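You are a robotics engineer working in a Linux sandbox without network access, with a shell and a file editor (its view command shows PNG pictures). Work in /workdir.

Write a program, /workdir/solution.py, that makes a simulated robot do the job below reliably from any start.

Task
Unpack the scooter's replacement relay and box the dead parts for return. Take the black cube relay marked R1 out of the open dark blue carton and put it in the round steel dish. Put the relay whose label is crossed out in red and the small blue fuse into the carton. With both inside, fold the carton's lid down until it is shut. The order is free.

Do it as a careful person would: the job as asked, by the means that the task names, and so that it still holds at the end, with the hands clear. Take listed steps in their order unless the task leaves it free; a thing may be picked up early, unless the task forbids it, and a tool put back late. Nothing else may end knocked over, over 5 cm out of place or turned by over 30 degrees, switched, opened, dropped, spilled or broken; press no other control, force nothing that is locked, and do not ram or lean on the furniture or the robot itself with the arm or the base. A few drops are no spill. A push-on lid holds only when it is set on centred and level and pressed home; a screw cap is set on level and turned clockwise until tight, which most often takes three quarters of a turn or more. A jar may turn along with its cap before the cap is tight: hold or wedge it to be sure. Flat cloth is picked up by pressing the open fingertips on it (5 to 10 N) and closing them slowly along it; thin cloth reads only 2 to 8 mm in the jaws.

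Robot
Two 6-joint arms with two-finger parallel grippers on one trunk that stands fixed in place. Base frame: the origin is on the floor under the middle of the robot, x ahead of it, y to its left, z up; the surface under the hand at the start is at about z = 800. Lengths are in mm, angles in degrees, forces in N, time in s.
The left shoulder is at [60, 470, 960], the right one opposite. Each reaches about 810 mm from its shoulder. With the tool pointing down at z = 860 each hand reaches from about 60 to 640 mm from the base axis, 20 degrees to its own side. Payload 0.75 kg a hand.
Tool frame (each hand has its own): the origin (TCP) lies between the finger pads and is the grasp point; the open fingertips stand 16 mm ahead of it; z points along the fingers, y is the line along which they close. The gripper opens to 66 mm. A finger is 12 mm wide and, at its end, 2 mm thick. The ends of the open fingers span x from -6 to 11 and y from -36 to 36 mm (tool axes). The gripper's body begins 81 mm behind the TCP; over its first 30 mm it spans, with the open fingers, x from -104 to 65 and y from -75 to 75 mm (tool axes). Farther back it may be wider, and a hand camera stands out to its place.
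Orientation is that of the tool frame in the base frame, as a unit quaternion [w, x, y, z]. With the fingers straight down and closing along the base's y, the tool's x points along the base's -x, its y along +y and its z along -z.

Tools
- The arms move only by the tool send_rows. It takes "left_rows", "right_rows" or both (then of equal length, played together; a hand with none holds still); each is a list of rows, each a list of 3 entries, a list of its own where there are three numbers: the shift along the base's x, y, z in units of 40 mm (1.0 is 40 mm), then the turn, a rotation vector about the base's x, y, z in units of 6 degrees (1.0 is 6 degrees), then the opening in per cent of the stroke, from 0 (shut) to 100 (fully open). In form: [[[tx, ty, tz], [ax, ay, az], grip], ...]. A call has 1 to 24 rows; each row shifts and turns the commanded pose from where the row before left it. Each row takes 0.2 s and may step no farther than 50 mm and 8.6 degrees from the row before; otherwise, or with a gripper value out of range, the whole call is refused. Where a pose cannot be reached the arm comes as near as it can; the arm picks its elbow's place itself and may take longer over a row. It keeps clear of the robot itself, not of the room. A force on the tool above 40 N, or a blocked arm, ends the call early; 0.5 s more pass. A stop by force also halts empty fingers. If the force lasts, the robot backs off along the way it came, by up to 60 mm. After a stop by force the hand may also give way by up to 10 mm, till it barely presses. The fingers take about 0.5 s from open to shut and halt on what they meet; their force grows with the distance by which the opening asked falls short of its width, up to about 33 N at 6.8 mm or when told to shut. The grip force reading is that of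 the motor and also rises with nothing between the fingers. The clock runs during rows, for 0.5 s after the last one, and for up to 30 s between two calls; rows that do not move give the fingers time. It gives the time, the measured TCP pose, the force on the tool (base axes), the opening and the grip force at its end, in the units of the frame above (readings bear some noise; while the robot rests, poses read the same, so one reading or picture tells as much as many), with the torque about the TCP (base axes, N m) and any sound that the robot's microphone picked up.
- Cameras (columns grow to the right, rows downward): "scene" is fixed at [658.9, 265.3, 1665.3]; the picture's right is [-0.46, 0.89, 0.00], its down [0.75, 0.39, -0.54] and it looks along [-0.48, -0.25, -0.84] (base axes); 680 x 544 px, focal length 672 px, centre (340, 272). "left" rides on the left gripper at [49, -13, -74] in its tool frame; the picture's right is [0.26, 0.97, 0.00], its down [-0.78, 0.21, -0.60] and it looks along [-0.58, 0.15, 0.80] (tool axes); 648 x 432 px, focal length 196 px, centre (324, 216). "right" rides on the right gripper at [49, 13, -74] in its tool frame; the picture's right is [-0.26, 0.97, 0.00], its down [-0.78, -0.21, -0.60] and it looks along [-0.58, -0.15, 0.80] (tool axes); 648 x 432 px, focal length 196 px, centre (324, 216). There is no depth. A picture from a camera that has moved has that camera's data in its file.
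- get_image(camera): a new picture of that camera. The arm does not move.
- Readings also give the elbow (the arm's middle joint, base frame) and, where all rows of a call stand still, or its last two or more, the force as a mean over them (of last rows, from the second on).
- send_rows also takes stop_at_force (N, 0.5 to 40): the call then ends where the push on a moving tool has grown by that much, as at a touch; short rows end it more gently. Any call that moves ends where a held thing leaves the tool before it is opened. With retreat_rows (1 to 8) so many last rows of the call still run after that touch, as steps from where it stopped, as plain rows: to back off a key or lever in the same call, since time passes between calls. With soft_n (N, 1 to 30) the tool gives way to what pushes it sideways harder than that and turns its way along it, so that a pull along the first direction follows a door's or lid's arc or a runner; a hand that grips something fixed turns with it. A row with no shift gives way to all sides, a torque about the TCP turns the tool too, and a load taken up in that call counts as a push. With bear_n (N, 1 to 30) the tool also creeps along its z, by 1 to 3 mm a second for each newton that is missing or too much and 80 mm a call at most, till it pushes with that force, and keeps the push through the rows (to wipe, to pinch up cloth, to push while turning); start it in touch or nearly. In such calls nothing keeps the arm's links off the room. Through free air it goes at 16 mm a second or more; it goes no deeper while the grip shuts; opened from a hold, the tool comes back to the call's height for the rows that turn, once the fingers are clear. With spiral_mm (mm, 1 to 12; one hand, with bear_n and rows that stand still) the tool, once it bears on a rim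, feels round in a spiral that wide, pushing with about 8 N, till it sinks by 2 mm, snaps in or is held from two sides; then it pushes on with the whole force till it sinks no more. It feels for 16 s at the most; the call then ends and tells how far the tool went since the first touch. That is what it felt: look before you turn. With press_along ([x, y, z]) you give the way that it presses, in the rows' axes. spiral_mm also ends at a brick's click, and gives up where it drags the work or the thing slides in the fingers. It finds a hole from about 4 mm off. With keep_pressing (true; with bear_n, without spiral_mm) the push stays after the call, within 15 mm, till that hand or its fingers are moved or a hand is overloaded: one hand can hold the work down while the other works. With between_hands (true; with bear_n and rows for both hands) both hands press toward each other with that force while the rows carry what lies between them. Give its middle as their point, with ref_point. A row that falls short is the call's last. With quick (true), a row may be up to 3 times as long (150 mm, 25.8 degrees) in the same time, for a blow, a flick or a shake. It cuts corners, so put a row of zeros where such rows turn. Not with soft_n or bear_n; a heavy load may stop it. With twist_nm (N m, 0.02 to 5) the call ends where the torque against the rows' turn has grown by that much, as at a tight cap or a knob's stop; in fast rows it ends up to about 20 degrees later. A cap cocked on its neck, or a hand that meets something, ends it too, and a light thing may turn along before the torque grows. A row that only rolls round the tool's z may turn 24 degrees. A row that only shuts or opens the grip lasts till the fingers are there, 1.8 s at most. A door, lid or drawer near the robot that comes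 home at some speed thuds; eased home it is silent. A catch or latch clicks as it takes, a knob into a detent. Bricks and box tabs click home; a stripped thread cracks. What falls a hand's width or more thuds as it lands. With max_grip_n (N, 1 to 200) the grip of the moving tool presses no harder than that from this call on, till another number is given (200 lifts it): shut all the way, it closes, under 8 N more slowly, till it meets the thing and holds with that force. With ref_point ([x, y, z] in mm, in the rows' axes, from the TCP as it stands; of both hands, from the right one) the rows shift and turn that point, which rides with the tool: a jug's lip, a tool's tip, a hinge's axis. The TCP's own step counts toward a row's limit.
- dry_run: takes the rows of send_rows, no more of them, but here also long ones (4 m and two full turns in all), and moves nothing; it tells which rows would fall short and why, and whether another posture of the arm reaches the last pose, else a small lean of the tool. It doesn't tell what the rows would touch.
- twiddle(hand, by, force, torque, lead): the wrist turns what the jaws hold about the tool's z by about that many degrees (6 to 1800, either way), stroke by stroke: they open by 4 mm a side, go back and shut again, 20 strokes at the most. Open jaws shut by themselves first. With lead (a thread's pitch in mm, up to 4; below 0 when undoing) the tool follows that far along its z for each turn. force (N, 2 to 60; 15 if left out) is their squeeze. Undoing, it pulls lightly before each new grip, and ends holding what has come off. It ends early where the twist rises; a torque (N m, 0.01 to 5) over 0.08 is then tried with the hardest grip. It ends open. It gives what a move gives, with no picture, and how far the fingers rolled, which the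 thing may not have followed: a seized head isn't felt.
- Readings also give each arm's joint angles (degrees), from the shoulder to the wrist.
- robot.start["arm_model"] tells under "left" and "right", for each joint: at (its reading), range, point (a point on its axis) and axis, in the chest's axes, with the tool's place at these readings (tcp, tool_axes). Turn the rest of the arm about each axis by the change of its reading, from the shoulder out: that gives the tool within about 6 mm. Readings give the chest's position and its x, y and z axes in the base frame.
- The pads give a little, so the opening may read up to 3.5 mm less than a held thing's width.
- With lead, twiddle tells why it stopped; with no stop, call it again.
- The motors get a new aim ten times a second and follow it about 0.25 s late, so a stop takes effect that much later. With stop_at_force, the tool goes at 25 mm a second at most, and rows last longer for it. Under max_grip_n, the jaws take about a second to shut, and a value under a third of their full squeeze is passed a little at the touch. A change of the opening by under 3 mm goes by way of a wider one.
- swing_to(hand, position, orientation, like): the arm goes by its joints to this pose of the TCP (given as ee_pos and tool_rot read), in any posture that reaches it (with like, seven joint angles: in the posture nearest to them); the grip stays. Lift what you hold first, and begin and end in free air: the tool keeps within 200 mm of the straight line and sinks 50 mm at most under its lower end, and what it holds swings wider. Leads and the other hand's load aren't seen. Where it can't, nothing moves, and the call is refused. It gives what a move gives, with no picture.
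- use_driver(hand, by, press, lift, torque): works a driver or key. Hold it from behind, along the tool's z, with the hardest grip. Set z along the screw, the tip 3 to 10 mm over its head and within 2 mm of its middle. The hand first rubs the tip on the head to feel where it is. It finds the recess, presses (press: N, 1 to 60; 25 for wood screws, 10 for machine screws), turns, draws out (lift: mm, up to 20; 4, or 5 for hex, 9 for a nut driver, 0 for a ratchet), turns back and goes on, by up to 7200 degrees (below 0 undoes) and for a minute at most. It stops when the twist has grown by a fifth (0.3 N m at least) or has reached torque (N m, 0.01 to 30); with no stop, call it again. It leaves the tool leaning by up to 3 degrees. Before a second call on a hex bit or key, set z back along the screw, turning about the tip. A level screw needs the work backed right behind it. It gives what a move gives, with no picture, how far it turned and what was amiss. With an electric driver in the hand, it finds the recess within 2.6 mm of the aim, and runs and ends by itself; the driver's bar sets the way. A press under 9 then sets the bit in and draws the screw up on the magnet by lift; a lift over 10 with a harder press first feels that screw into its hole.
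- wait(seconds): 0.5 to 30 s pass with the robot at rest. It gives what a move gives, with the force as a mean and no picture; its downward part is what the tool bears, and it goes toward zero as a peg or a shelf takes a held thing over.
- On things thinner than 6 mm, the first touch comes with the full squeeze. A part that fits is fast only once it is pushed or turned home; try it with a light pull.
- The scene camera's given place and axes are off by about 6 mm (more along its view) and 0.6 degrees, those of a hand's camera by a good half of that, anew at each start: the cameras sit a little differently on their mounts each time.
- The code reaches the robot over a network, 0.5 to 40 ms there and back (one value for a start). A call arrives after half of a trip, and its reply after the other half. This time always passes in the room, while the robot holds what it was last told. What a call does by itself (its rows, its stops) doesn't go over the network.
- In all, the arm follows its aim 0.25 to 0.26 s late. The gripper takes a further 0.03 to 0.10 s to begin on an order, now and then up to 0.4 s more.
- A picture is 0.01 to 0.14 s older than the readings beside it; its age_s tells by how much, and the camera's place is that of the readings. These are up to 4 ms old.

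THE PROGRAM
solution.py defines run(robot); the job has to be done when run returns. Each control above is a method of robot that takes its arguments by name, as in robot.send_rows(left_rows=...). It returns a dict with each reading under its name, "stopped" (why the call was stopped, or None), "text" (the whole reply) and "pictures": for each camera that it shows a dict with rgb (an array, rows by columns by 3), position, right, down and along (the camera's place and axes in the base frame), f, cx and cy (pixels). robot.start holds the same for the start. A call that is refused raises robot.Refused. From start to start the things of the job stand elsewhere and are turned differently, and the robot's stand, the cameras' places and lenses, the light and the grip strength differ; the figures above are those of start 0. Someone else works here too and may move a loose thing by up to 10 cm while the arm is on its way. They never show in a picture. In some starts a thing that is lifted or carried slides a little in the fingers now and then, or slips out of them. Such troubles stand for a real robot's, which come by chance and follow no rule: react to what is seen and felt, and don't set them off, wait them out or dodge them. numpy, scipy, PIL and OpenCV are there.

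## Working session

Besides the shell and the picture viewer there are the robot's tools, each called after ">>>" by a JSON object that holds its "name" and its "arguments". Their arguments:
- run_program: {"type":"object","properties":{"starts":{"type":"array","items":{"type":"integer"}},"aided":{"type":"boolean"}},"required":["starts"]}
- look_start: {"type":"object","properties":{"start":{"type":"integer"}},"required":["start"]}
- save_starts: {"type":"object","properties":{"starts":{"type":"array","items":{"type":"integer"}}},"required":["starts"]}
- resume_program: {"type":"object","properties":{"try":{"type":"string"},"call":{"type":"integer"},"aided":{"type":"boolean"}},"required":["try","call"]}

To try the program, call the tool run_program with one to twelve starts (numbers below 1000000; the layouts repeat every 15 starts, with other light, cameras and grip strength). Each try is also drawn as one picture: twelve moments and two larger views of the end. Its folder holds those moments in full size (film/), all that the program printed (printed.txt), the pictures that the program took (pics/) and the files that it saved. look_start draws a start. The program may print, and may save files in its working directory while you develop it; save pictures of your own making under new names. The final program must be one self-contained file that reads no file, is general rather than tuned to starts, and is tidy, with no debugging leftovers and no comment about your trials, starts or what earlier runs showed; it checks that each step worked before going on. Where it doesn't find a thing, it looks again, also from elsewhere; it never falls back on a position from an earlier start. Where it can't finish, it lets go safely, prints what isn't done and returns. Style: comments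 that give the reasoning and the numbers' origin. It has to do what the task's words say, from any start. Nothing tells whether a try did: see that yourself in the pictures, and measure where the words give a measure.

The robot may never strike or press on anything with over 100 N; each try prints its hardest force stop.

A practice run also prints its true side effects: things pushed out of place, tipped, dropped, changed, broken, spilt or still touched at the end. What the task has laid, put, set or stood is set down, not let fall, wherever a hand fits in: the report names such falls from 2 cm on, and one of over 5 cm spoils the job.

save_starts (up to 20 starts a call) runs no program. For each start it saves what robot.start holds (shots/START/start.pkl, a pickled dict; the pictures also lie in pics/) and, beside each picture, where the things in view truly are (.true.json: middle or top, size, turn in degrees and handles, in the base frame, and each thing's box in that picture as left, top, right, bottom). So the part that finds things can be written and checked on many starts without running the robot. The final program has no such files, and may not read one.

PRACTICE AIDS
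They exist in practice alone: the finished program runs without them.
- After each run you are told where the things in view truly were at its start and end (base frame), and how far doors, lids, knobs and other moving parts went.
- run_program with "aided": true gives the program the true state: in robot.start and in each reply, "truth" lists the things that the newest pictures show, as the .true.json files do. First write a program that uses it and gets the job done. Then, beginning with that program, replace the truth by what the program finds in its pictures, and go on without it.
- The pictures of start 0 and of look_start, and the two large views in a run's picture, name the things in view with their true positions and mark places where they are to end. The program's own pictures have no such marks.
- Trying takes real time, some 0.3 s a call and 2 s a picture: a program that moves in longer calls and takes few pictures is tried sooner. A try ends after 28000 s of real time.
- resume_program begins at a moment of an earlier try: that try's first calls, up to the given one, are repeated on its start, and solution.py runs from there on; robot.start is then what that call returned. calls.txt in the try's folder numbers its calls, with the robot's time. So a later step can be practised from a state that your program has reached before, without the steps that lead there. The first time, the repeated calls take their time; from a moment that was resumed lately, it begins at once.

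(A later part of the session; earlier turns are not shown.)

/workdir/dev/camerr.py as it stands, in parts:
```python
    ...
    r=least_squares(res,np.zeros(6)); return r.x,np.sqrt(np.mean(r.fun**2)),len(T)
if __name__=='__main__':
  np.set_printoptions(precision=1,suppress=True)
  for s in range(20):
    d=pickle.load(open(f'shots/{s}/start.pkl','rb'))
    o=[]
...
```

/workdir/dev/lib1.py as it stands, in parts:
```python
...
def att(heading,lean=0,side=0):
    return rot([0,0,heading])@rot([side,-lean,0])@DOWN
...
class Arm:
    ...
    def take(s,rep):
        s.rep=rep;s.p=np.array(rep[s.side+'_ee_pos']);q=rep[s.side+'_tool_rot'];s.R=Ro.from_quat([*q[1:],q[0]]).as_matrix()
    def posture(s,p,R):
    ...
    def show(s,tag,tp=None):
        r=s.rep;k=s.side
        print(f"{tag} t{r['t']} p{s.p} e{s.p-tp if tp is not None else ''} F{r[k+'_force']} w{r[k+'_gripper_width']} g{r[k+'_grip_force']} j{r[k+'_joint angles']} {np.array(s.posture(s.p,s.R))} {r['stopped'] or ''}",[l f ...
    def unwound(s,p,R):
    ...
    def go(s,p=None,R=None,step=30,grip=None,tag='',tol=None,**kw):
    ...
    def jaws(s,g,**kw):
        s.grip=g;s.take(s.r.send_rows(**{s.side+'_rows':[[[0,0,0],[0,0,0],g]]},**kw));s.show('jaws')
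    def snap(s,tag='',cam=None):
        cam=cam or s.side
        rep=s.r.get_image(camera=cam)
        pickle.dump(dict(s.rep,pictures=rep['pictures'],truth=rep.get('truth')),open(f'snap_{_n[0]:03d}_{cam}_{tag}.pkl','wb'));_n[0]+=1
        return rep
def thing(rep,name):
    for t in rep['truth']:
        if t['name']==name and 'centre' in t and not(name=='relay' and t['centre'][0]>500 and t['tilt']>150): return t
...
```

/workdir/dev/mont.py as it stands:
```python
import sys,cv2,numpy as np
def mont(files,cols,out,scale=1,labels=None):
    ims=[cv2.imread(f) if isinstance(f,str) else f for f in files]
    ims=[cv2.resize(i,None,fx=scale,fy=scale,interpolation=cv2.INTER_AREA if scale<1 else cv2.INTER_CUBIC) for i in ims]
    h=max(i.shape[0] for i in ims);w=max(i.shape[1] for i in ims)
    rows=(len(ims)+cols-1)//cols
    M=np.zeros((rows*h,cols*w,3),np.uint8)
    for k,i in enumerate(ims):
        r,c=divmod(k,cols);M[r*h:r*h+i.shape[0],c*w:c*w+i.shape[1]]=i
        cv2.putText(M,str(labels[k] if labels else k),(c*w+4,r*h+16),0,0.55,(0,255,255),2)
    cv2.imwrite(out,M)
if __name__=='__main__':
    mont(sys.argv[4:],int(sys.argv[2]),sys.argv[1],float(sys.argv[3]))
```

View /workdir/dev/m1.png

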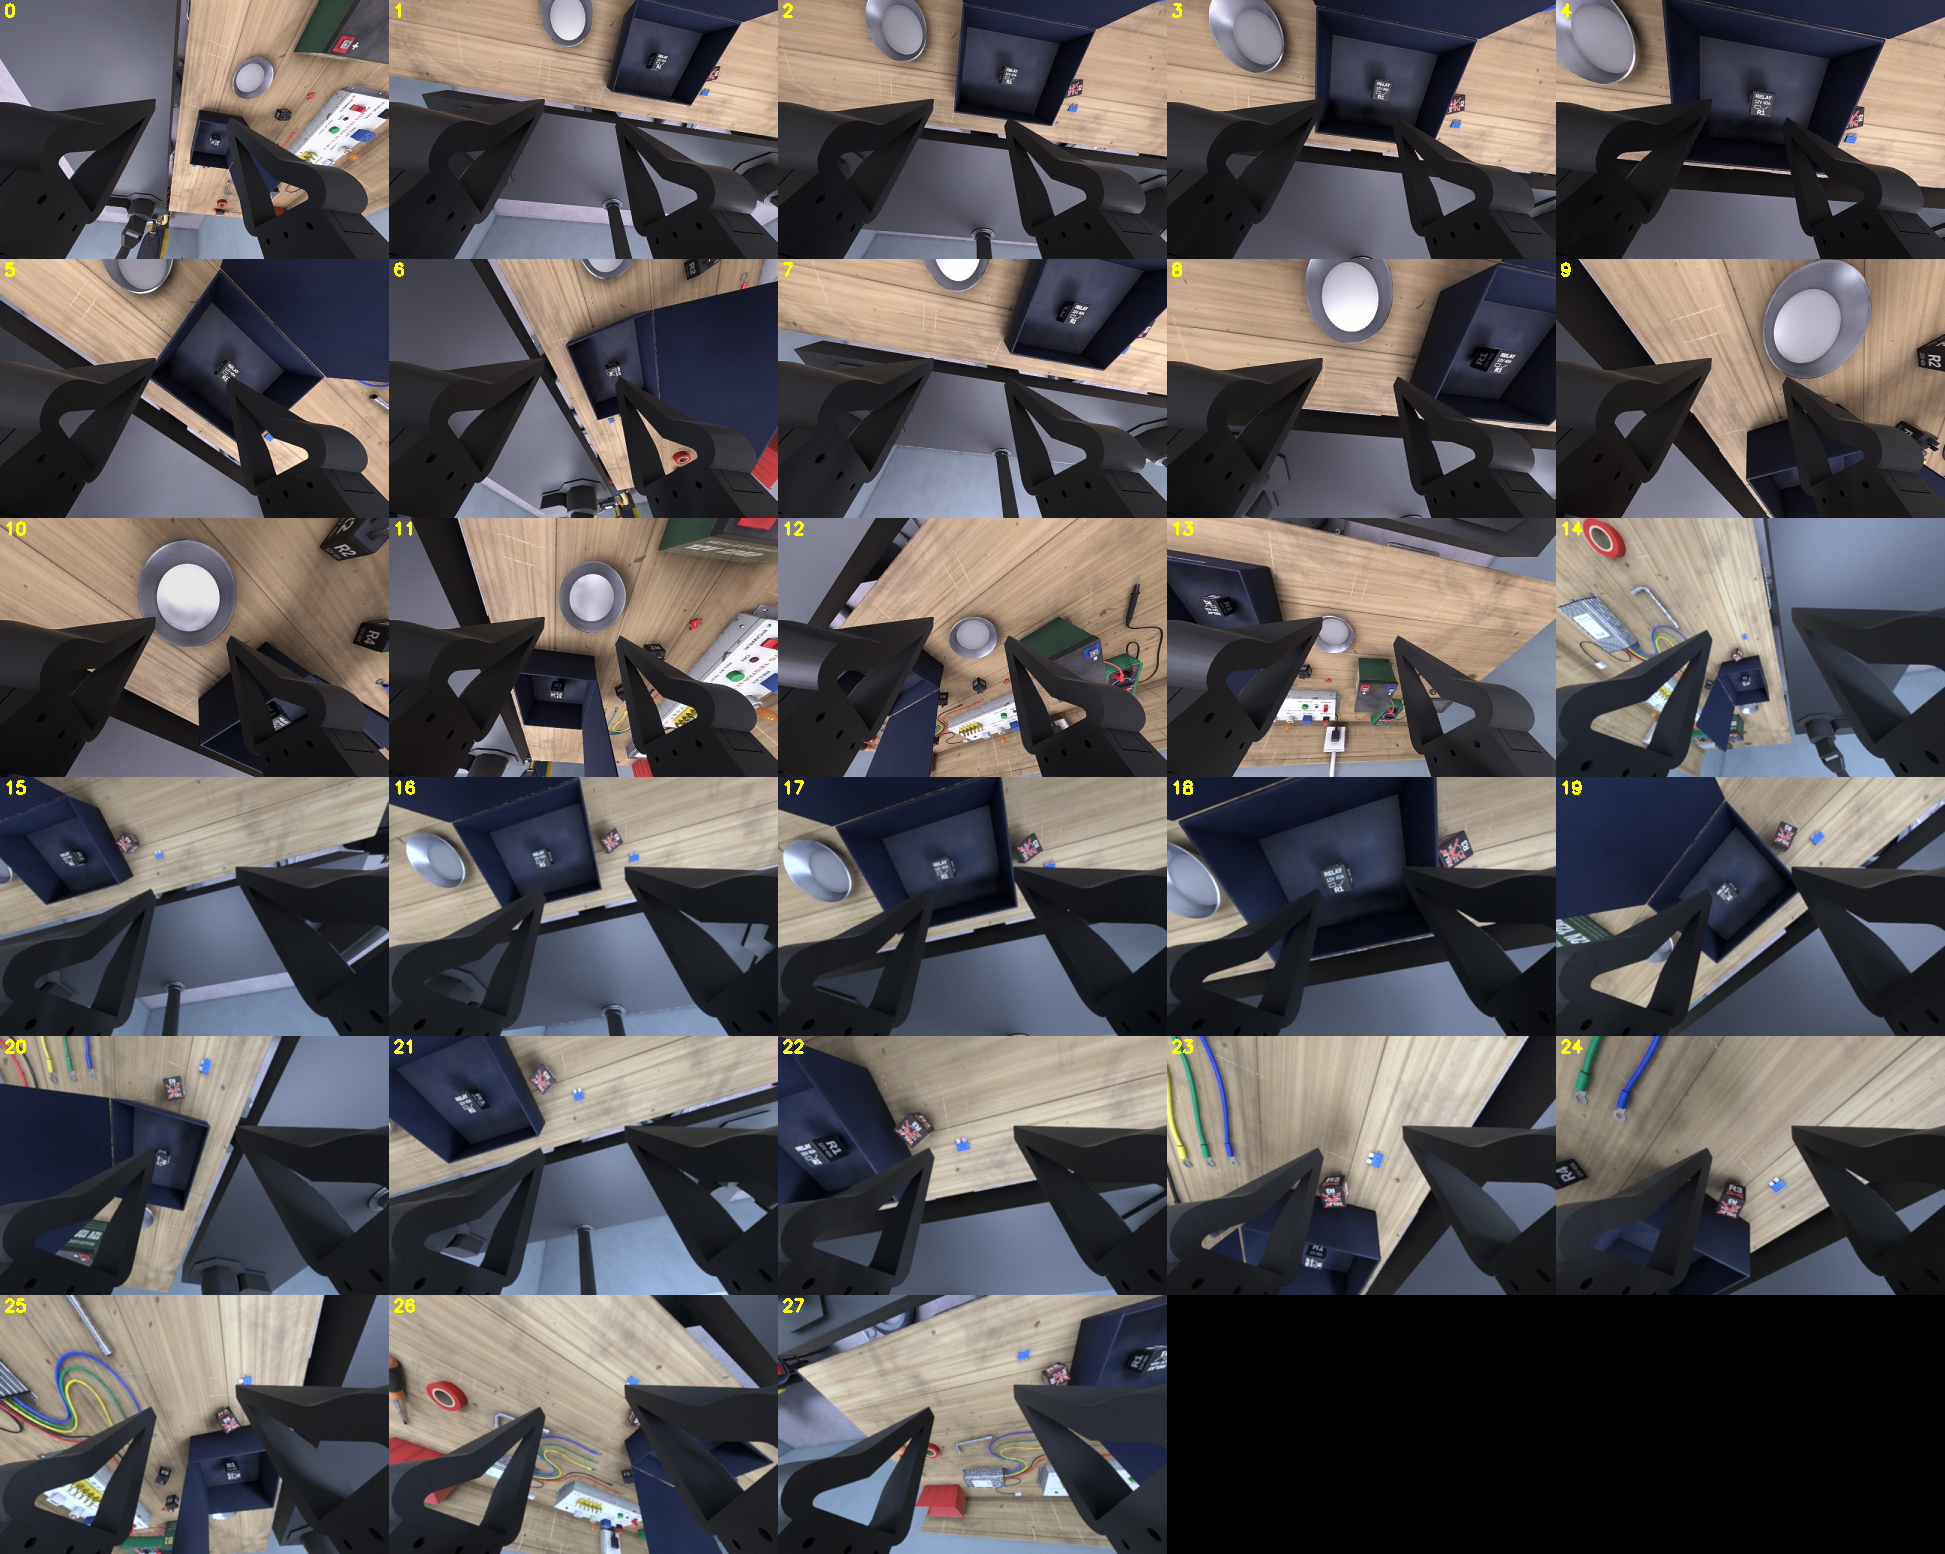

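```bash
cd /workdir; cat > dev/v0.py <<'E'
import numpy as np, cv2, pickle, glob
from scipy.spatial.transform import Rotation as Ro
from scipy.ndimage import map_coordinates
from scipy.optimize import least_squares
np.set_printoptions(precision=1,suppress=True,linewidth=200)
def rot(w): return Ro.from_rotvec(np.radians(w)).as_matrix()
def rotvec(R): return np.degrees(Ro.from_matrix(R).as_rotvec())
class View:
    def __init__(s,p):
        s.rgb=p['rgb'];s.C=np.array(p['position'],float);s.M=Ro.from_matrix(np.c_[p['right'],p['down'],p['along']]).as_matrix();s.f=p['f'];s.c=np.array([p['cx'],p['cy']])-0.5
        L=np.log(cv2.GaussianBlur(s.rgb.astype(np.float32),(0,0),0.6)+6)
        r,g,b=L.transpose(2,0,1)
        w=(r-b>0.12)&(r-g>0.02)&(r-g<0.45)&(g-b>0.04)&(g>np.log(70))
        s.wood=np.median(L[w],0);L=L-s.wood
        s.lum=L.mean(2);s.blue=L[...,2]-L[...,0];s.red=L[...,0]-L[...,1]
    def proj(s,P):
        q=(P-s.C)@s.M;return q[...,:2]/np.maximum(q[...,2:],1e-3)*s.f+s.c
    def rays(s,u):
        return np.concatenate([(u-s.c)/s.f,np.ones(u.shape[:-1]+(1,))],-1)@s.M.T
def samp(im,u): return map_coordinates(im,[u[...,1],u[...,0]],order=1,mode='nearest')
E
python3 - <<'E'
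import sys;sys.path.insert(0,'dev')
from v0 import *
from mont import mont
d=pickle.load(open(sorted(glob.glob('runs/005_start0/snap*'))[3],'rb'));print([ (t['name'],t.get('box')) for t in d['truth']])
ims=[]
for f in (sorted(glob.glob('runs/005_start0/snap*'))[3],sorted(glob.glob('runs/005_start0/snap*'))[22],sorted(glob.glob('runs/005_start1/snap*'))[17],sorted(glob.glob('runs/005_start13/snap*'))[4]):
    d=pickle.load(open(f,'rb'));v=View(list(d['pictures'].values())[0]);print(np.exp(v.wood))
    ims+=[v.rgb[...,::-1].copy(),cv2.applyColorMap(np.clip((v.blue+.3)/1.8*255,0,255).astype(np.uint8),cv2.COLORMAP_TURBO),cv2.applyColorMap(np.clip((v.lum+2.4)/3*255,0,255).astype(np.uint8),cv2.COLORMAP_TURBO)]
mont(ims,3,'dev/m1.png',0.8)
E
```

```text
[('relay', None), ('steel dish', None), ('crossed-out relay', None), ('controller carton', None), ('blown fuse', None), ('controller carton', None), ('carton lid', None), ('relay', None), ('relay', None), ('blue ring lug', None), ('green ring lug', None), ('yellow ring lug', None), ('socket wrench', None), ('lead battery', None), ('red battery wire', None), ('blue phase wire', None)]
[209.6 178.9 152.7]
[189.4 176.4 159.6]
[215.3 179.8 151.9]
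[201.5 168.9 148.9]
```

View /workdir/dev/m1.png

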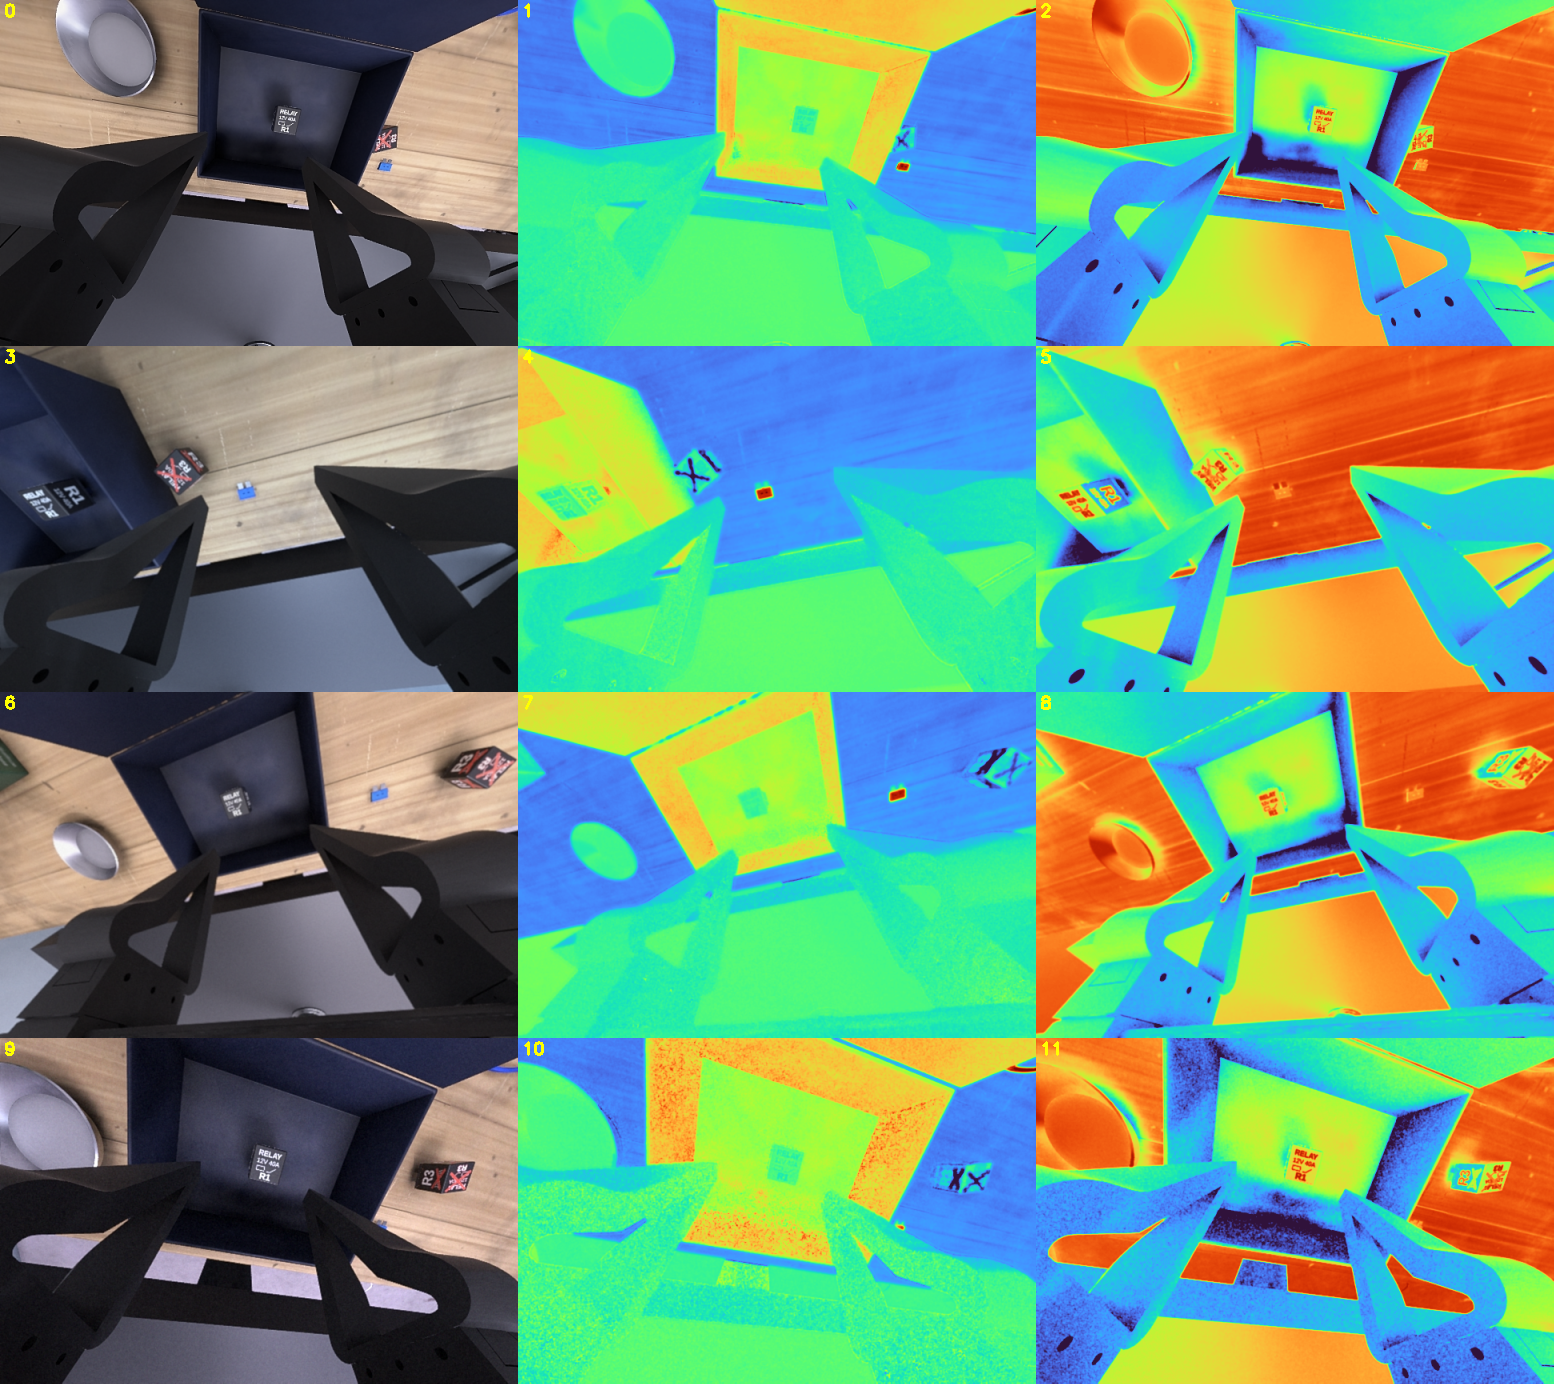

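```bash
cd /workdir; cat > dev/v1.py <<'E'
from v0 import *
import itertools
def carton_boxes(x,y,yaw,lid):
    Rc=rot([0,0,yaw]);o=np.array([x,y,800.])
    Rl=Rc@rot([0,lid,0]);h=o+Rc@[75,0,74]
    return [(o+[0,0,36.5],Rc,np.array([75,95,36.5])),(h+Rl@[-75,0,0.],Rl,np.array([75,95,1.]))]
def hits(C,D,box):
    o,R,h=box;c=(C-o)@R;d=D@R;d=np.where(abs(d)<1e-9,1e-9,d)
    a=(-h-c)/d;b=(h-c)/d;t0=np.minimum(a,b).max(-1);t1=np.maximum(a,b).min(-1)
    return (t1>t0)&(t1>0)
def edge_pts(box,step=6):
    o,R,h=box;P=[];T=[]
    for k in range(3):
        n=int(2*h[k]/step)
        if n<2: continue
        for s in itertools.product((-1,1),repeat=2):
            p=np.zeros((n,3));p[:,k]=(np.arange(n)+.5)/n*2-1;p[:,(k+1)%3]=s[0];p[:,(k+2)%3]=s[1]
            P.append(o+(p*h)@R.T);T.append(np.tile(R[:,k],(n,1)))
    return np.concatenate(P),np.concatenate(T)
def matches(v,boxes,search):
    P,T=map(np.concatenate,zip(*[edge_pts(b) for b in boxes]))
    ok=(P-v.C)@v.M[:,2]>15;P,T=P[ok],T[ok]
    u=v.proj(P);t=v.proj(P+T)-u;n=np.c_[t[:,1],-t[:,0]];n/=np.linalg.norm(n,axis=1)[:,None]+1e-9
    a,b=[np.any([hits(v.C,v.rays(u+s*n),B) for B in boxes],0) for s in (0.3,-0.3)]
    H,W=v.lum.shape
    ok=(a!=b)&(u[:,0]>4)&(u[:,1]>4)&(u[:,0]<W-5)&(u[:,1]<H-5)
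    n=np.where(a[:,None],-n,n)[ok];P=P[ok];u=u[ok]
    if not len(P): return P,n,u
    s=np.arange(-search-4,search+4.1,.5);U=u[:,None]+n[:,None]*s[:,None]
    B=samp(v.blue,U);L=samp(v.lum,U);G=np.exp(L)
    ins=np.clip((B-.5)/.15,0,1)*(L<-.6);out=np.clip((L+1.0)/.3,0,1)*np.clip((.6-B)/.2,0,1)
    k=8;grad=G[:,k+2:-k+2]-G[:,k-2:-k-2]
    sc=np.minimum(ins[:,:-2*k],ins[:,2:-2*k+2])*np.minimum(out[:,2*k:],out[:,2*k-2:-2])*grad
    sc=sc*np.exp(-.5*(s[k:-k]/search)**2)
    i=sc.argmax(1);r=np.arange(len(P));ok=(sc[r,i]>.08)&(i>0)&(i<sc.shape[1]-1)
    i=np.clip(i,1,sc.shape[1]-2);a,b,c=grad[r,i-1],grad[r,i],grad[r,i+1]
    d=s[k:-k][i]+.5*np.clip(.5*(a-c)/np.minimum(a-2*b+c,-1e-6),-1,1)
    return P[ok],n[ok],(u+n*d[:,None])[ok]
def load(run,side):
    out=[]
    for f in sorted(glob.glob(f'{run}/snap_*_{side}_*')):
        d=pickle.load(open(f,'rb'));v=View(d['pictures'][side]);v.d=d;v.file=f
        q=d[side+'_tool_rot'];v.R=Ro.from_quat([*q[1:],q[0]]).as_matrix();v.p=np.array(d[side+'_ee_pos']);v.q=np.array(d[side+'_joint angles']);v.C0=v.C.copy();v.M0=v.M.copy()
        v.F=np.array(d[side+'_force']);v.tq=np.array(d[side+'_ft_torque'])
        out.append(v)
    return out
def setpose(v,x):
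    Q=rot(x[:3]);v.M=Q@v.M0;v.C=v.p+x[3:]+Q@(v.C0-v.p)
def fit_single(v,boxes):
    x=np.zeros(6)
    for search in (30,20,10,5,3):
        setpose(v,x);P,n,u=matches(v,boxes,search)
        def res(x):
            setpose(v,x);return np.r_[((v.proj(P)-u)*n).sum(1),x[:3]/4,x[3:]/10]
        r=least_squares(res,x,loss='cauchy',f_scale=max(search/6,.7));x=r.x
    setpose(v,x);v.m=(P,n,u)
    cov=np.linalg.inv(r.jac.T@r.jac)
    return x,len(P),np.median(abs(r.fun[:-6])) if len(P) else 0,np.sqrt(np.diag(cov))
def draw(v,boxes):
    im=v.rgb[...,::-1].copy()
    for b in boxes:
        P,_=edge_pts(b,4);P=P[(P-v.C)@v.M[:,2]>15]
        for u in v.proj(P): 
            if abs(u).max()<2000: cv2.circle(im,tuple(np.round(u).astype(int)),0,(0,255,255))
    if hasattr(v,'m'):
        for u in v.m[2]: cv2.circle(im,tuple(np.round(u).astype(int)),1,(0,0,255),-1)
    return im
if __name__=='__main__':
    import sys
    from mont import mont
    run=sys.argv[1];S=pickle.load(open(run+'/start.pkl','rb'))
    c=[t for t in S['truth'] if t['name']=='controller carton' and 'centre' in t][0]['centre']
    boxes=carton_boxes(c[0],c[1],0,95);ims=[]
    for side in ('left','right'):
        for v in load(run,side):
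            x,n,e,sd=fit_single(v,boxes);print(side[0],v.p,'world',x[:3],x[3:],'tool',x[:3]@v.R,x[3:]@v.R,n,round(e,2),'sd',sd[:3].max().round(1),sd[3:].max().round(1));ims.append(draw(v,boxes))
    mont(ims[::3],3,'dev/m1.png',1)
E
python3 dev/v1.py runs/005_start0
```

```text
l [ 231.4  248.6 1080.8] world [ 1.2  0.1 -5.6] [5.3 8.6 1.1] tool [0.1 1.4 5.5] [ 8.6  5.3 -1.2] 81 0.07 sd 0.8 5.4
l [ 256.9  206.6 1054.1] world [ 2.6 -0.1 -5.8] [10.1  2.7  6.5] tool [1.8 0.1 6.1] [10.9 -2.6 -5. ] 67 0.16 sd 1.7 7.6
l [288.4 112.3 995.1] world [ 3.  -0.3 -5.7] [8.6 1.1 6.5] tool [1.8 0.4 6.2] [ 9.7 -1.3 -4.6] 85 0.18 sd 0.9 2.5
l [309.4  79.8 950.8] world [ 2.7 -0.7 -5.6] [7.1 2.1 5.1] tool [1.2 0.8 6.1] [ 8.2 -2.2 -3.1] 70 0.18 sd 0.8 1.8
l [325.6  65.8 904.5] world [ 3.3 -0.8 -5.9] [7.4 0.5 5.4] tool [1.5 0.6 6.6] [ 8.6 -0.5 -3.2] 58 0.17 sd 0.4 0.8
l [302.2  93.6 936.8] world [ 2.6 -0.1 -5.4] [6.9 3.1 5.3] tool [0.3 1.7 5.7] [ 8.9  0.5 -2.4] 67 0.09 sd 0.4 1.0
l [ 281.5  123.1 1006.1] world [ 2.2  1.9 -5.9] [11.9  5.9  6.2] tool [2.  0.9 6.2] [11.7  7.5 -4.8] 84 0.08 sd 1.1 3.2
l [ 278.2  211.3 1006.7] world [ 0.5  0.2 -5.6] [ 7.9  6.2 -0.8] tool [ 0.7 -0.2  5.6] [ 8.  -6.1  0.4] 52 0.1 sd 1.5 8.6
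l [310.7 240.  911.8] world [ 1.3 -1.1 -5.2] [ 2.7  4.7 -2.1] tool [0.3 0.9 5.4] [ 2.3 -4.7  2.5] 27 0.08 sd 1.9 7.9
l [306.6 245.9 865.7] world [ 0.2  1.2 -4.7] [ 1.5  2.8 -2.5] tool [ 0.2 -0.4  4.8] [ 2.7 -0.   3. ] 22 0.06 sd 2.4 6.8
l [367.7 238.6 869.6] world [-0.1 -0.3 -2.9] [-0.9  9.8  1.4] tool [-0.7  0.2  2.8] [ 4.3 -8.9 -0.6] 7 0.1 sd 4.3 9.6
l [372.9 249.6 935.6] world [ 2.   0.8 -6.7] [5.7 2.8 3.5] tool [0.6 2.2 6.7] [ 3.   5.6 -3.5] 84 0.08 sd 0.7 3.2
l [312.5 298.2 960.1] world [ 2.1  0.6 -6.8] [5.  4.4 2.8] tool [-1.1  1.7  6.9] [-0.4  6.8 -2.6] 40 0.1 sd 1.5 13.5
l [279.1 301.7 995.4] world [0. 0. 0.] [0. 0. 0.] tool [0. 0. 0.] [0. 0. 0.] 0 0 sd 4.0 10.0
r [ 229.5 -258.1 1080.6] world [-2.6 -0.2 -0.1] [  2.9 -11.1  -9.2] tool [0.2 2.6 0.1] [11.1 -2.9  9.2] 140 0.17 sd 0.3 2.7
r [ 257.4 -198.3 1048.3] world [-4.2  0.5 -0.1] [ 3.4 -7.9  0.3] tool [-4.1 -0.4 -0.5] [3.4 7.8 0.2] 68 0.08 sd 0.8 5.0
r [292.3 -10.5 997.3] world [-2.7 -0.1 -0.3] [  3.4 -10.3  -5.4] tool [-2.7  0.1 -0.3] [ 2.1 10.3  6. ] 74 0.13 sd 1.4 3.7
r [309.1  17.5 950.4] world [-3.7 -0.5 -0.3] [ 3.9 -7.3 -4. ] tool [-3.7  0.5 -0.6] [2.7 7.3 4.9] 65 0.09 sd 0.6 1.2
r [320.9  31.4 898.8] world [-3.1 -0.4 -0.5] [ 0.9 -7.9 -5.3] tool [-3.1  0.4 -0.4] [-0.5  7.9  5.3] 44 0.08 sd 0.9 1.8
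r [305.9  13.4 960.3] world [-2.6 -1.  -1. ] [ 4.3 -6.6 -4.1] tool [-2.   2.2  0.3] [5.1 3.5 6.3] 75 0.17 sd 0.4 0.8
r [279.2 -25.6 986.9] world [-3.7 -0.3  0. ] [ 6.8 -4.3 -1.4] tool [-1.6  3.4 -0.2] [ 6.9 -3.7  2.3] 110 0.12 sd 0.3 0.8
r [ 280.5 -111.7 1006.8] world [-4.1  0.6  0.4] [ 2.6 -9.  -0.2] tool [-4.2 -0.5 -0.3] [2.7 9.  0.1] 55 0.06 sd 1.3 6.8
r [ 307.1 -141.2  906.9] world [-1.4 -0.8 -1.2] [ 3.   0.7 -2.9] tool [-1.6  0.8  0.9] [ 2.5 -0.6  3.4] 8 0.03 sd 4.3 9.2
r [ 311.7 -144.2  874.6] world [-3.8 -0.3  0.6] [ 5.7 -4.3 -3.5] tool [-1.5  3.4 -1. ] [ 5.8 -2.7  4.7] 36 0.04 sd 0.5 1.3
r [ 365.2 -141.7  867.5] world [-1.5  1.4  0.8] [-1.3 -1.4  0. ] tool [-1.9 -0.5 -1.1] [-0.4  1.8 -0.1] 5 0.05 sd 4.7 10.0
r [ 372.2 -146.7  933.7] world [-3.8  1.   1.2] [ 8.2  1.2 -4.4] tool [-0.9  3.8 -1.2] [-1.3 -8.3  4.4] 75 0.1 sd 0.7 2.9
r [ 314.4 -198.5  960.1] world [-3.5  0.2  0.8] [10.7 -6.  -4.7] tool [ 2.4  2.6 -0.9] [ -3.4 -11.6   5. ] 47 0.05 sd 1.1 6.1
r [ 279.3 -200.   996.7] world [-3.1 -1.  -3.2] [ 1.5 -2.4 -0.1] tool [ 3.1 -0.9  3.2] [-1.5 -2.4  0.2] 10 0.04 sd 4.8 11.8
```

```bash
cd /workdir; cat > dev/v2.py <<'E'
from v1 import *
import sys
JO=[0,1,3,4,5,6]
def joint_axes(model,chest,q):
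    R=np.eye(3);t=np.zeros(3);A=[];Pn=[]
    for j in JO:
        a=R@model['axis'][j];p=R@model['point'][j]+t;A.append(a);Pn.append(p+chest)
        Q=rot(a*(q[j]-model['at'][j]));R=Q@R;t=Q@(t-p)+p
    return np.array(A),np.array(Pn),R@model['tcp']+t+chest
def apply(v,x,flex):
    d=x[:6].copy()
    if flex:
        # gravity moment of a mass at each farther point about each joint
        ms=[(v.Pn[2],1.0),(v.Pn[4],1.0),(v.p-100*v.R[:,2],0.8)]
        tau=np.array([sum(m*np.cross(p-v.Pn[j],[0,0,-1])@v.A[j] for i,(p,m) in enumerate(ms) if (j<=1 or (j==2 and i>0) or i==2)) for j in range(6)])
        d[1]+=x[12]*tau[1]/1000;d[2]+=x[13]*tau[2]/500;d[4]+=x[14]*tau[4]/80;d[3]+=x[15]*tau[3]/80
    R=np.eye(3);t=np.zeros(3)
    for j in range(5,-1,-1):
        Q=rot(v.A[j]*d[j]);R=Q@R;t=Q@(t-v.Pn[j])+v.Pn[j]
    v.M=R@v.R@rot(x[6:9])@v.R.T@v.M0;v.C=R@(v.C0+v.R@x[9:12])+t;v.ptrue=R@v.p+t;v.Q=R
def bundle(V,boxes,flex,x=None):
    sd=np.r_[1,1,2,3,3,4,.4,.4,.4,2,2,2,1,1,1,1][:16 if flex else 12]
    x=np.zeros(len(sd)) if x is None else x
    for search in (30,15,6,3):
        for v in V: apply(v,x,flex);v.m=matches(v,boxes,search)
        def res(x):
            o=[]
            for v in V:
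                apply(v,x,flex);P,n,u=v.m;o.append(((v.proj(P)-u)*n).sum(1))
            return np.r_[np.concatenate(o),x/sd]
        r=least_squares(res,x,loss='cauchy',f_scale=max(search/6,.7));x=r.x
    res(x)
    return x,np.array([np.sqrt(np.mean(((v.proj(v.m[0])-v.m[2])*v.m[1]).sum(1)**2)) if len(v.m[0]) else 0 for v in V])
if __name__=='__main__':
  for run in sys.argv[1:]:
    S=pickle.load(open(run+'/start.pkl','rb'))
    c=[t for t in S['truth'] if t['name']=='controller carton' and 'centre' in t][0]['centre']
    boxes=carton_boxes(c[0],c[1],0,95)
    for side in ('left','right'):
        V=load(run,side)
        for v in V: v.A,v.Pn,v.fk=joint_axes(S['arm_model'][side],np.array(S['chest position']),v.q)
        print('fk err',np.abs([v.fk-v.p for v in V]).max(0))
        for flex in (0,1):
            x,e=bundle(V,boxes,flex);print(run[-7:],side,x[:6],x[6:9],x[9:12],x[12:],'\n    ',e)
        print('    ',*[V[i].ptrue-V[i].p for i in (1,4,7,9,10)])
E
python3 dev/v2.py runs/005_start{0,1,13}
```

```text
fk err [0.4 0.6 0.6]
_start0 left [ 0.2  0.1 -0.6 -1.5  1.2 -5.5] [ 0.3  0.1 -0. ] [ 4.1  1.4 -0.9] [] 
     [0.5 0.5 0.5 0.6 0.5 0.7 0.5 0.6 0.5 0.4 0.5 0.5 0.4 0. ]
_start0 left [ 0.2  0.  -0.4 -1.4  1.1 -5.5] [ 0.3  0.2 -0. ] [4.1 1.4 0.2] [-0.2  0.   0.9  0.3] 
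     [0.4 0.5 0.6 0.6 0.5 0.3 0.5 0.7 0.7 0.2 0.6 0.4 0.4 0. ]
     [1.8 4.3 2.8] [2.2 2.6 3.9] [1.6 4.1 2.5] [2.4 2.3 3.1] [1.7 2.7 3.1]
fk err [0.4 0.5 0.5]
_start0 right [-0.   0.4 -1.  -2.4  3.  -0.2] [-0.5  0.1  0. ] [-6.4 -3.6  6.3] [] 
     [0.9 0.7 0.7 0.7 1.7 1.2 0.5 0.7 2.5 1.1 0.5 0.6 1.1 0.2]
_start0 right [-0.1  0.5 -0.9 -2.3  3.  -0.1] [-0.1 -0.1  0. ] [-5.3 -2.5  9.6] [-0.4  0.1  1.7  0.9] 
     [0.6 0.7 0.5 0.5 2.  0.9 0.9 0.6 1.1 1.1 0.5 0.5 0.9 0.2]
     [  3.1 -10.2   3.4] [ 4.7 -9.7  5.1] [  3.7 -10.1   3.3] [ 4.5 -7.8  4.8] [ 3.2 -8.8  4.2]
fk err [0.7 0.3 0.5]
_start1 left [-0.4 -0.4  0.4  1.7 -0.5  0.4] [ 0.1  0.1 -0. ] [-0.6 -3.3 -0.9] [] 
     [0.5 0.6 0.4 0.5 1.  0.4 0.4 0.3 1.  1.4 0.6 0.8 0.4 0.3]
_start1 left [-0.3 -1.1  1.7  1.5 -0.3  0.3] [0.3 0.1 0. ] [-0.9 -2.7  1.8] [ 0.3 -1.2  0.4  0.9] 
     [0.3 0.4 0.4 0.5 0.8 0.4 0.4 0.3 1.7 1.  1.  0.6 0.5 0.1]
     [-4.2 -0.5  2.7] [-2.6 -0.3  3.2] [-3.  -0.9  3.8] [-3.6 -0.2  1.9] [-3.  -0.5  2.4]
fk err [0.4 0.6 0.8]
_start1 right [-1.3 -1.4  1.1  4.1 -0.6  0.4] [-0.4  0.2  0.1] [ 6.7 -2.2 -8.2] [] 
     [0.8 0.7 0.5 0.7 1.2 0.5 0.6 0.4 1.  0.7 1.3 1.3 0.7 0.7]
_start1 right [-1.3 -2.2  1.7  3.9 -0.5  0.3] [-0.8  0.3  0. ] [ 6.1 -3.6 -6.4] [ 0.6 -0.6 -0.2  1. ] 
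     [0.4 0.7 0.4 0.4 0.8 0.7 0.6 0.4 1.4 0.5 1.4 1.2 0.5 1.7]
     [-8.5 -1.5  3.7] [-2.8 -3.   5.8] [-6.3 -0.5  6.9] [-6.1 -1.7  4.6] [-4.9 -1.7  5.4]
fk err [0.6 0.6 0.6]
start13 left [ 1.5 -0.2  0.3 -3.3 -1.1  2.3] [-0.3  0.2 -0.1] [-2.9  2.7  2.8] [] 
     [0.4 0.5 0.4 0.4 0.6 0.6 0.5 0.4 0.5 0.7 0.5 0.4 0.7 0.1]
start13 left [ 1.5 -0.1  1.  -3.3 -1.   2.4] [-0.4  0.1 -0. ] [-2.5  2.8  2.1] [ 0.  -0.8  0.1 -0.3] 
     [0.3 0.5 0.4 0.3 0.6 0.5 0.6 0.4 0.7 1.2 0.4 0.5 0.7 0.2]
     [ 4.  -1.7  1.6] [-1.5 -6.3  3.2] [ 2.1 -1.7 -0.4] [ 2.  -3.9  1.2] [ 1.2 -4.8  1.5]
fk err [0.7 0.6 0.6]
start13 right [-1.1 -0.1 -0.1  2.1  0.9  1.3] [ 0.5 -0.1  0.1] [ 4.2 -0.7 -8.3] [] 
     [0.6 0.4 0.7 0.7 0.8 0.5 0.8 0.4 1.3 0.8 0.8 0.4 0.7 0.4]
start13 right [-1.2 -0.3  0.1  2.1  1.1  1.2] [ 0.4 -0.   0.1] [ 3.8 -0.6 -6.2] [ 0.1 -0.3  0.   0.9] 
     [0.6 0.5 0.7 0.8 0.9 0.7 0.7 0.4 0.8 0.7 0.7 0.5 0.5 0.4]
     [-2.7 -2.6  1.8] [ 1.7 -5.2  1.4] [-1.  -2.7  3.4] [-1.2 -3.7  1.7] [-0.6 -4.3  1.7]
```

```bash
cd /workdir; cat > solution.py <<'E'
import sys; sys.path.insert(0,'/workdir/dev')
from lib1 import *
import lib1
Arm.show=lambda *a,**k:None
def run(robot):
    pickle.dump(dict(robot.start),open('start.pkl','wb'))
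    L=Arm(robot,'left');R=Arm(robot,'right')
    c=np.array(thing(robot.start,'controller carton')['centre']);c[2]=0
    for A,s in ((L,1),(R,-1)):
        A.go([250,s*330,1050],att(s*180,0),tag='turn')
        A.go([300,s*480,930],att(s*180,0) if s<0 else att(200,0),tag='turn')
        for g in (100,60,30):
            A.jaws(g);A.jaws(g);A.snap(str(g))
        A.go([250,s*330,1050],att(s*180,0),tag='turn')
E
```

```text
(no output)
```

>>> {"name": "run_program", "arguments": {"starts": [1], "aided": true}}

```text
start 1: the program ran to its end; ended at 22 s after 24 calls; force stops 0; side effects: none; picture: runs/006_start1/film.png
truly, at the start (base frame, mm): relay middle [340.0, 0.0, 824.0], turned -90.0 degrees; steel dish middle [339.0, 273.0, 812.0], turned 136.0 degrees; crossed-out relay middle [296.0, -262.0, 820.0], turned 140.0 degrees; controller carton top [340.0, 0.0, 804.0], turned -90.0 degrees; blown fuse middle [297.0, -180.0, 802.0], turned -90.0 degrees; controller carton middle [340.0, 0.0, 836.0], turned -90.0 degrees; carton lid middle [422.0, 0.0, 949.0], turned to 95.0 degrees (shut 0.0, open 170.0); blue ring lug middle [491.0, -126.0, 803.0], turned -85.0 degrees; relay middle [510.0, 0.0, 820.0], turned -40.0 degrees; relay middle [530.0, 130.0, 820.0], turned -76.0 degrees; green ring lug middle [525.0, -114.0, 803.0], turned -89.0 degrees; yellow ring lug middle [559.0, -102.0, 803.0], turned -93.0 degrees
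truly, at the end (base frame, mm): relay middle [340.0, 0.0, 824.0], turned -90.0 degrees; steel dish middle [339.0, 273.0, 812.0], turned 136.0 degrees; crossed-out relay middle [296.0, -262.0, 820.0], turned 140.0 degrees; controller carton top [340.0, 0.0, 804.0], turned -90.0 degrees; blown fuse middle [297.0, -180.0, 802.0], turned -90.0 degrees; controller carton middle [340.0, 0.0, 836.0], turned -90.0 degrees; carton lid middle [422.0, 0.0, 949.0], turned to 95.0 degrees (shut 0.0, open 170.0); lead battery middle [540.0, 340.0, 851.0], turned 2.0 degrees; socket wrench middle [515.0, -334.0, 806.0], turned -81.0 degrees; right bench drawer middle [355.0, -290.0, 684.0], slid to 0.0 (shut 0.0, open 320.0); relay middle [530.0, 130.0, 820.0], turned -76.0 degrees; car fuse middle [587.0, 199.0, 802.0], turned -60.0 degrees
truly, parts that move: carton lid turns from 0 (shut) to 170 (open) degrees: 95 at the start, 95 to 95 on the way, 95 at the end; left bench drawer slides from 0 (shut) to 320 (open) mm: 0 at the start, 0 to 0 on the way, 0 at the end; right bench drawer slides from 0 (shut) to 320 (open) mm: 0 at the start, 0 to 0 on the way, 0 at the end
```

>>> {"name": "save_starts", "arguments": {"starts": [20,21,22,23,24,25,26,27,28,29,30,31,32,33,34,35,36,37,38,39]}}

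```text
shots/20: start.pkl, pics/000_scene.true.json, pics/000_right.true.json, pics/000_left.true.json
shots/21: start.pkl, pics/000_scene.true.json, pics/000_right.true.json, pics/000_left.true.json
shots/22: start.pkl, pics/000_scene.true.json, pics/000_right.true.json, pics/000_left.true.json
shots/23: start.pkl, pics/000_scene.true.json, pics/000_right.true.json, pics/000_left.true.json
shots/24: start.pkl, pics/000_scene.true.json, pics/000_right.true.json, pics/000_left.true.json
shots/25: start.pkl, pics/000_scene.true.json, pics/000_right.true.json, pics/000_left.true.json
shots/26: start.pkl, pics/000_scene.true.json, pics/000_right.true.json, pics/000_left.true.json
shots/27: start.pkl, pics/000_scene.true.json, pics/000_right.true.json, pics/000_left.true.json
shots/28: start.pkl, pics/000_scene.true.json, pics/000_right.true.json, pics/000_left.true.json
shots/29: start.pkl, pics/000_scene.true.json, pics/000_right.true.json, pics/000_left.true.json
shots/30: start.pkl, pics/000_scene.true.json, pics/000_right.true.json, pics/000_left.true.json
shots/31: start.pkl, pics/000_scene.true.json, pics/000_right.true.json, pics/000_left.true.json
shots/32: start.pkl, pics/000_scene.true.json, pics/000_right.true.json, pics/000_left.true.json
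shots/33: start.pkl, pics/000_scene.true.json, pics/000_right.true.json, pics/000_left.true.json
shots/34: start.pkl, pics/000_scene.true.json, pics/000_right.true.json, pics/000_left.true.json
shots/35: start.pkl, pics/000_scene.true.json, pics/000_right.true.json, pics/000_left.true.json
shots/36: start.pkl, pics/000_scene.true.json, pics/000_right.true.json, pics/000_left.true.json
shots/37: start.pkl, pics/000_scene.true.json, pics/000_right.true.json, pics/000_left.true.json
shots/38: start.pkl, pics/000_scene.true.json, pics/000_right.true.json, pics/000_left.true.json
shots/39: start.pkl, pics/000_scene.true.json, pics/000_right.true.json, pics/000_left.true.json
```

```bash
cd /workdir; python3 - <<'E'
import cv2,sys,glob,numpy as np
sys.path.insert(0,'dev')
from mont import mont
ims=[cv2.imread(f) for f in sorted(glob.glob('runs/006_start1/pics/*.png')) if '000_' not in f]
ims=[i[140:330,170:480] for i in ims]
mont(ims,3,'dev/m1.png',2)
E
```

```text
(no output)
```

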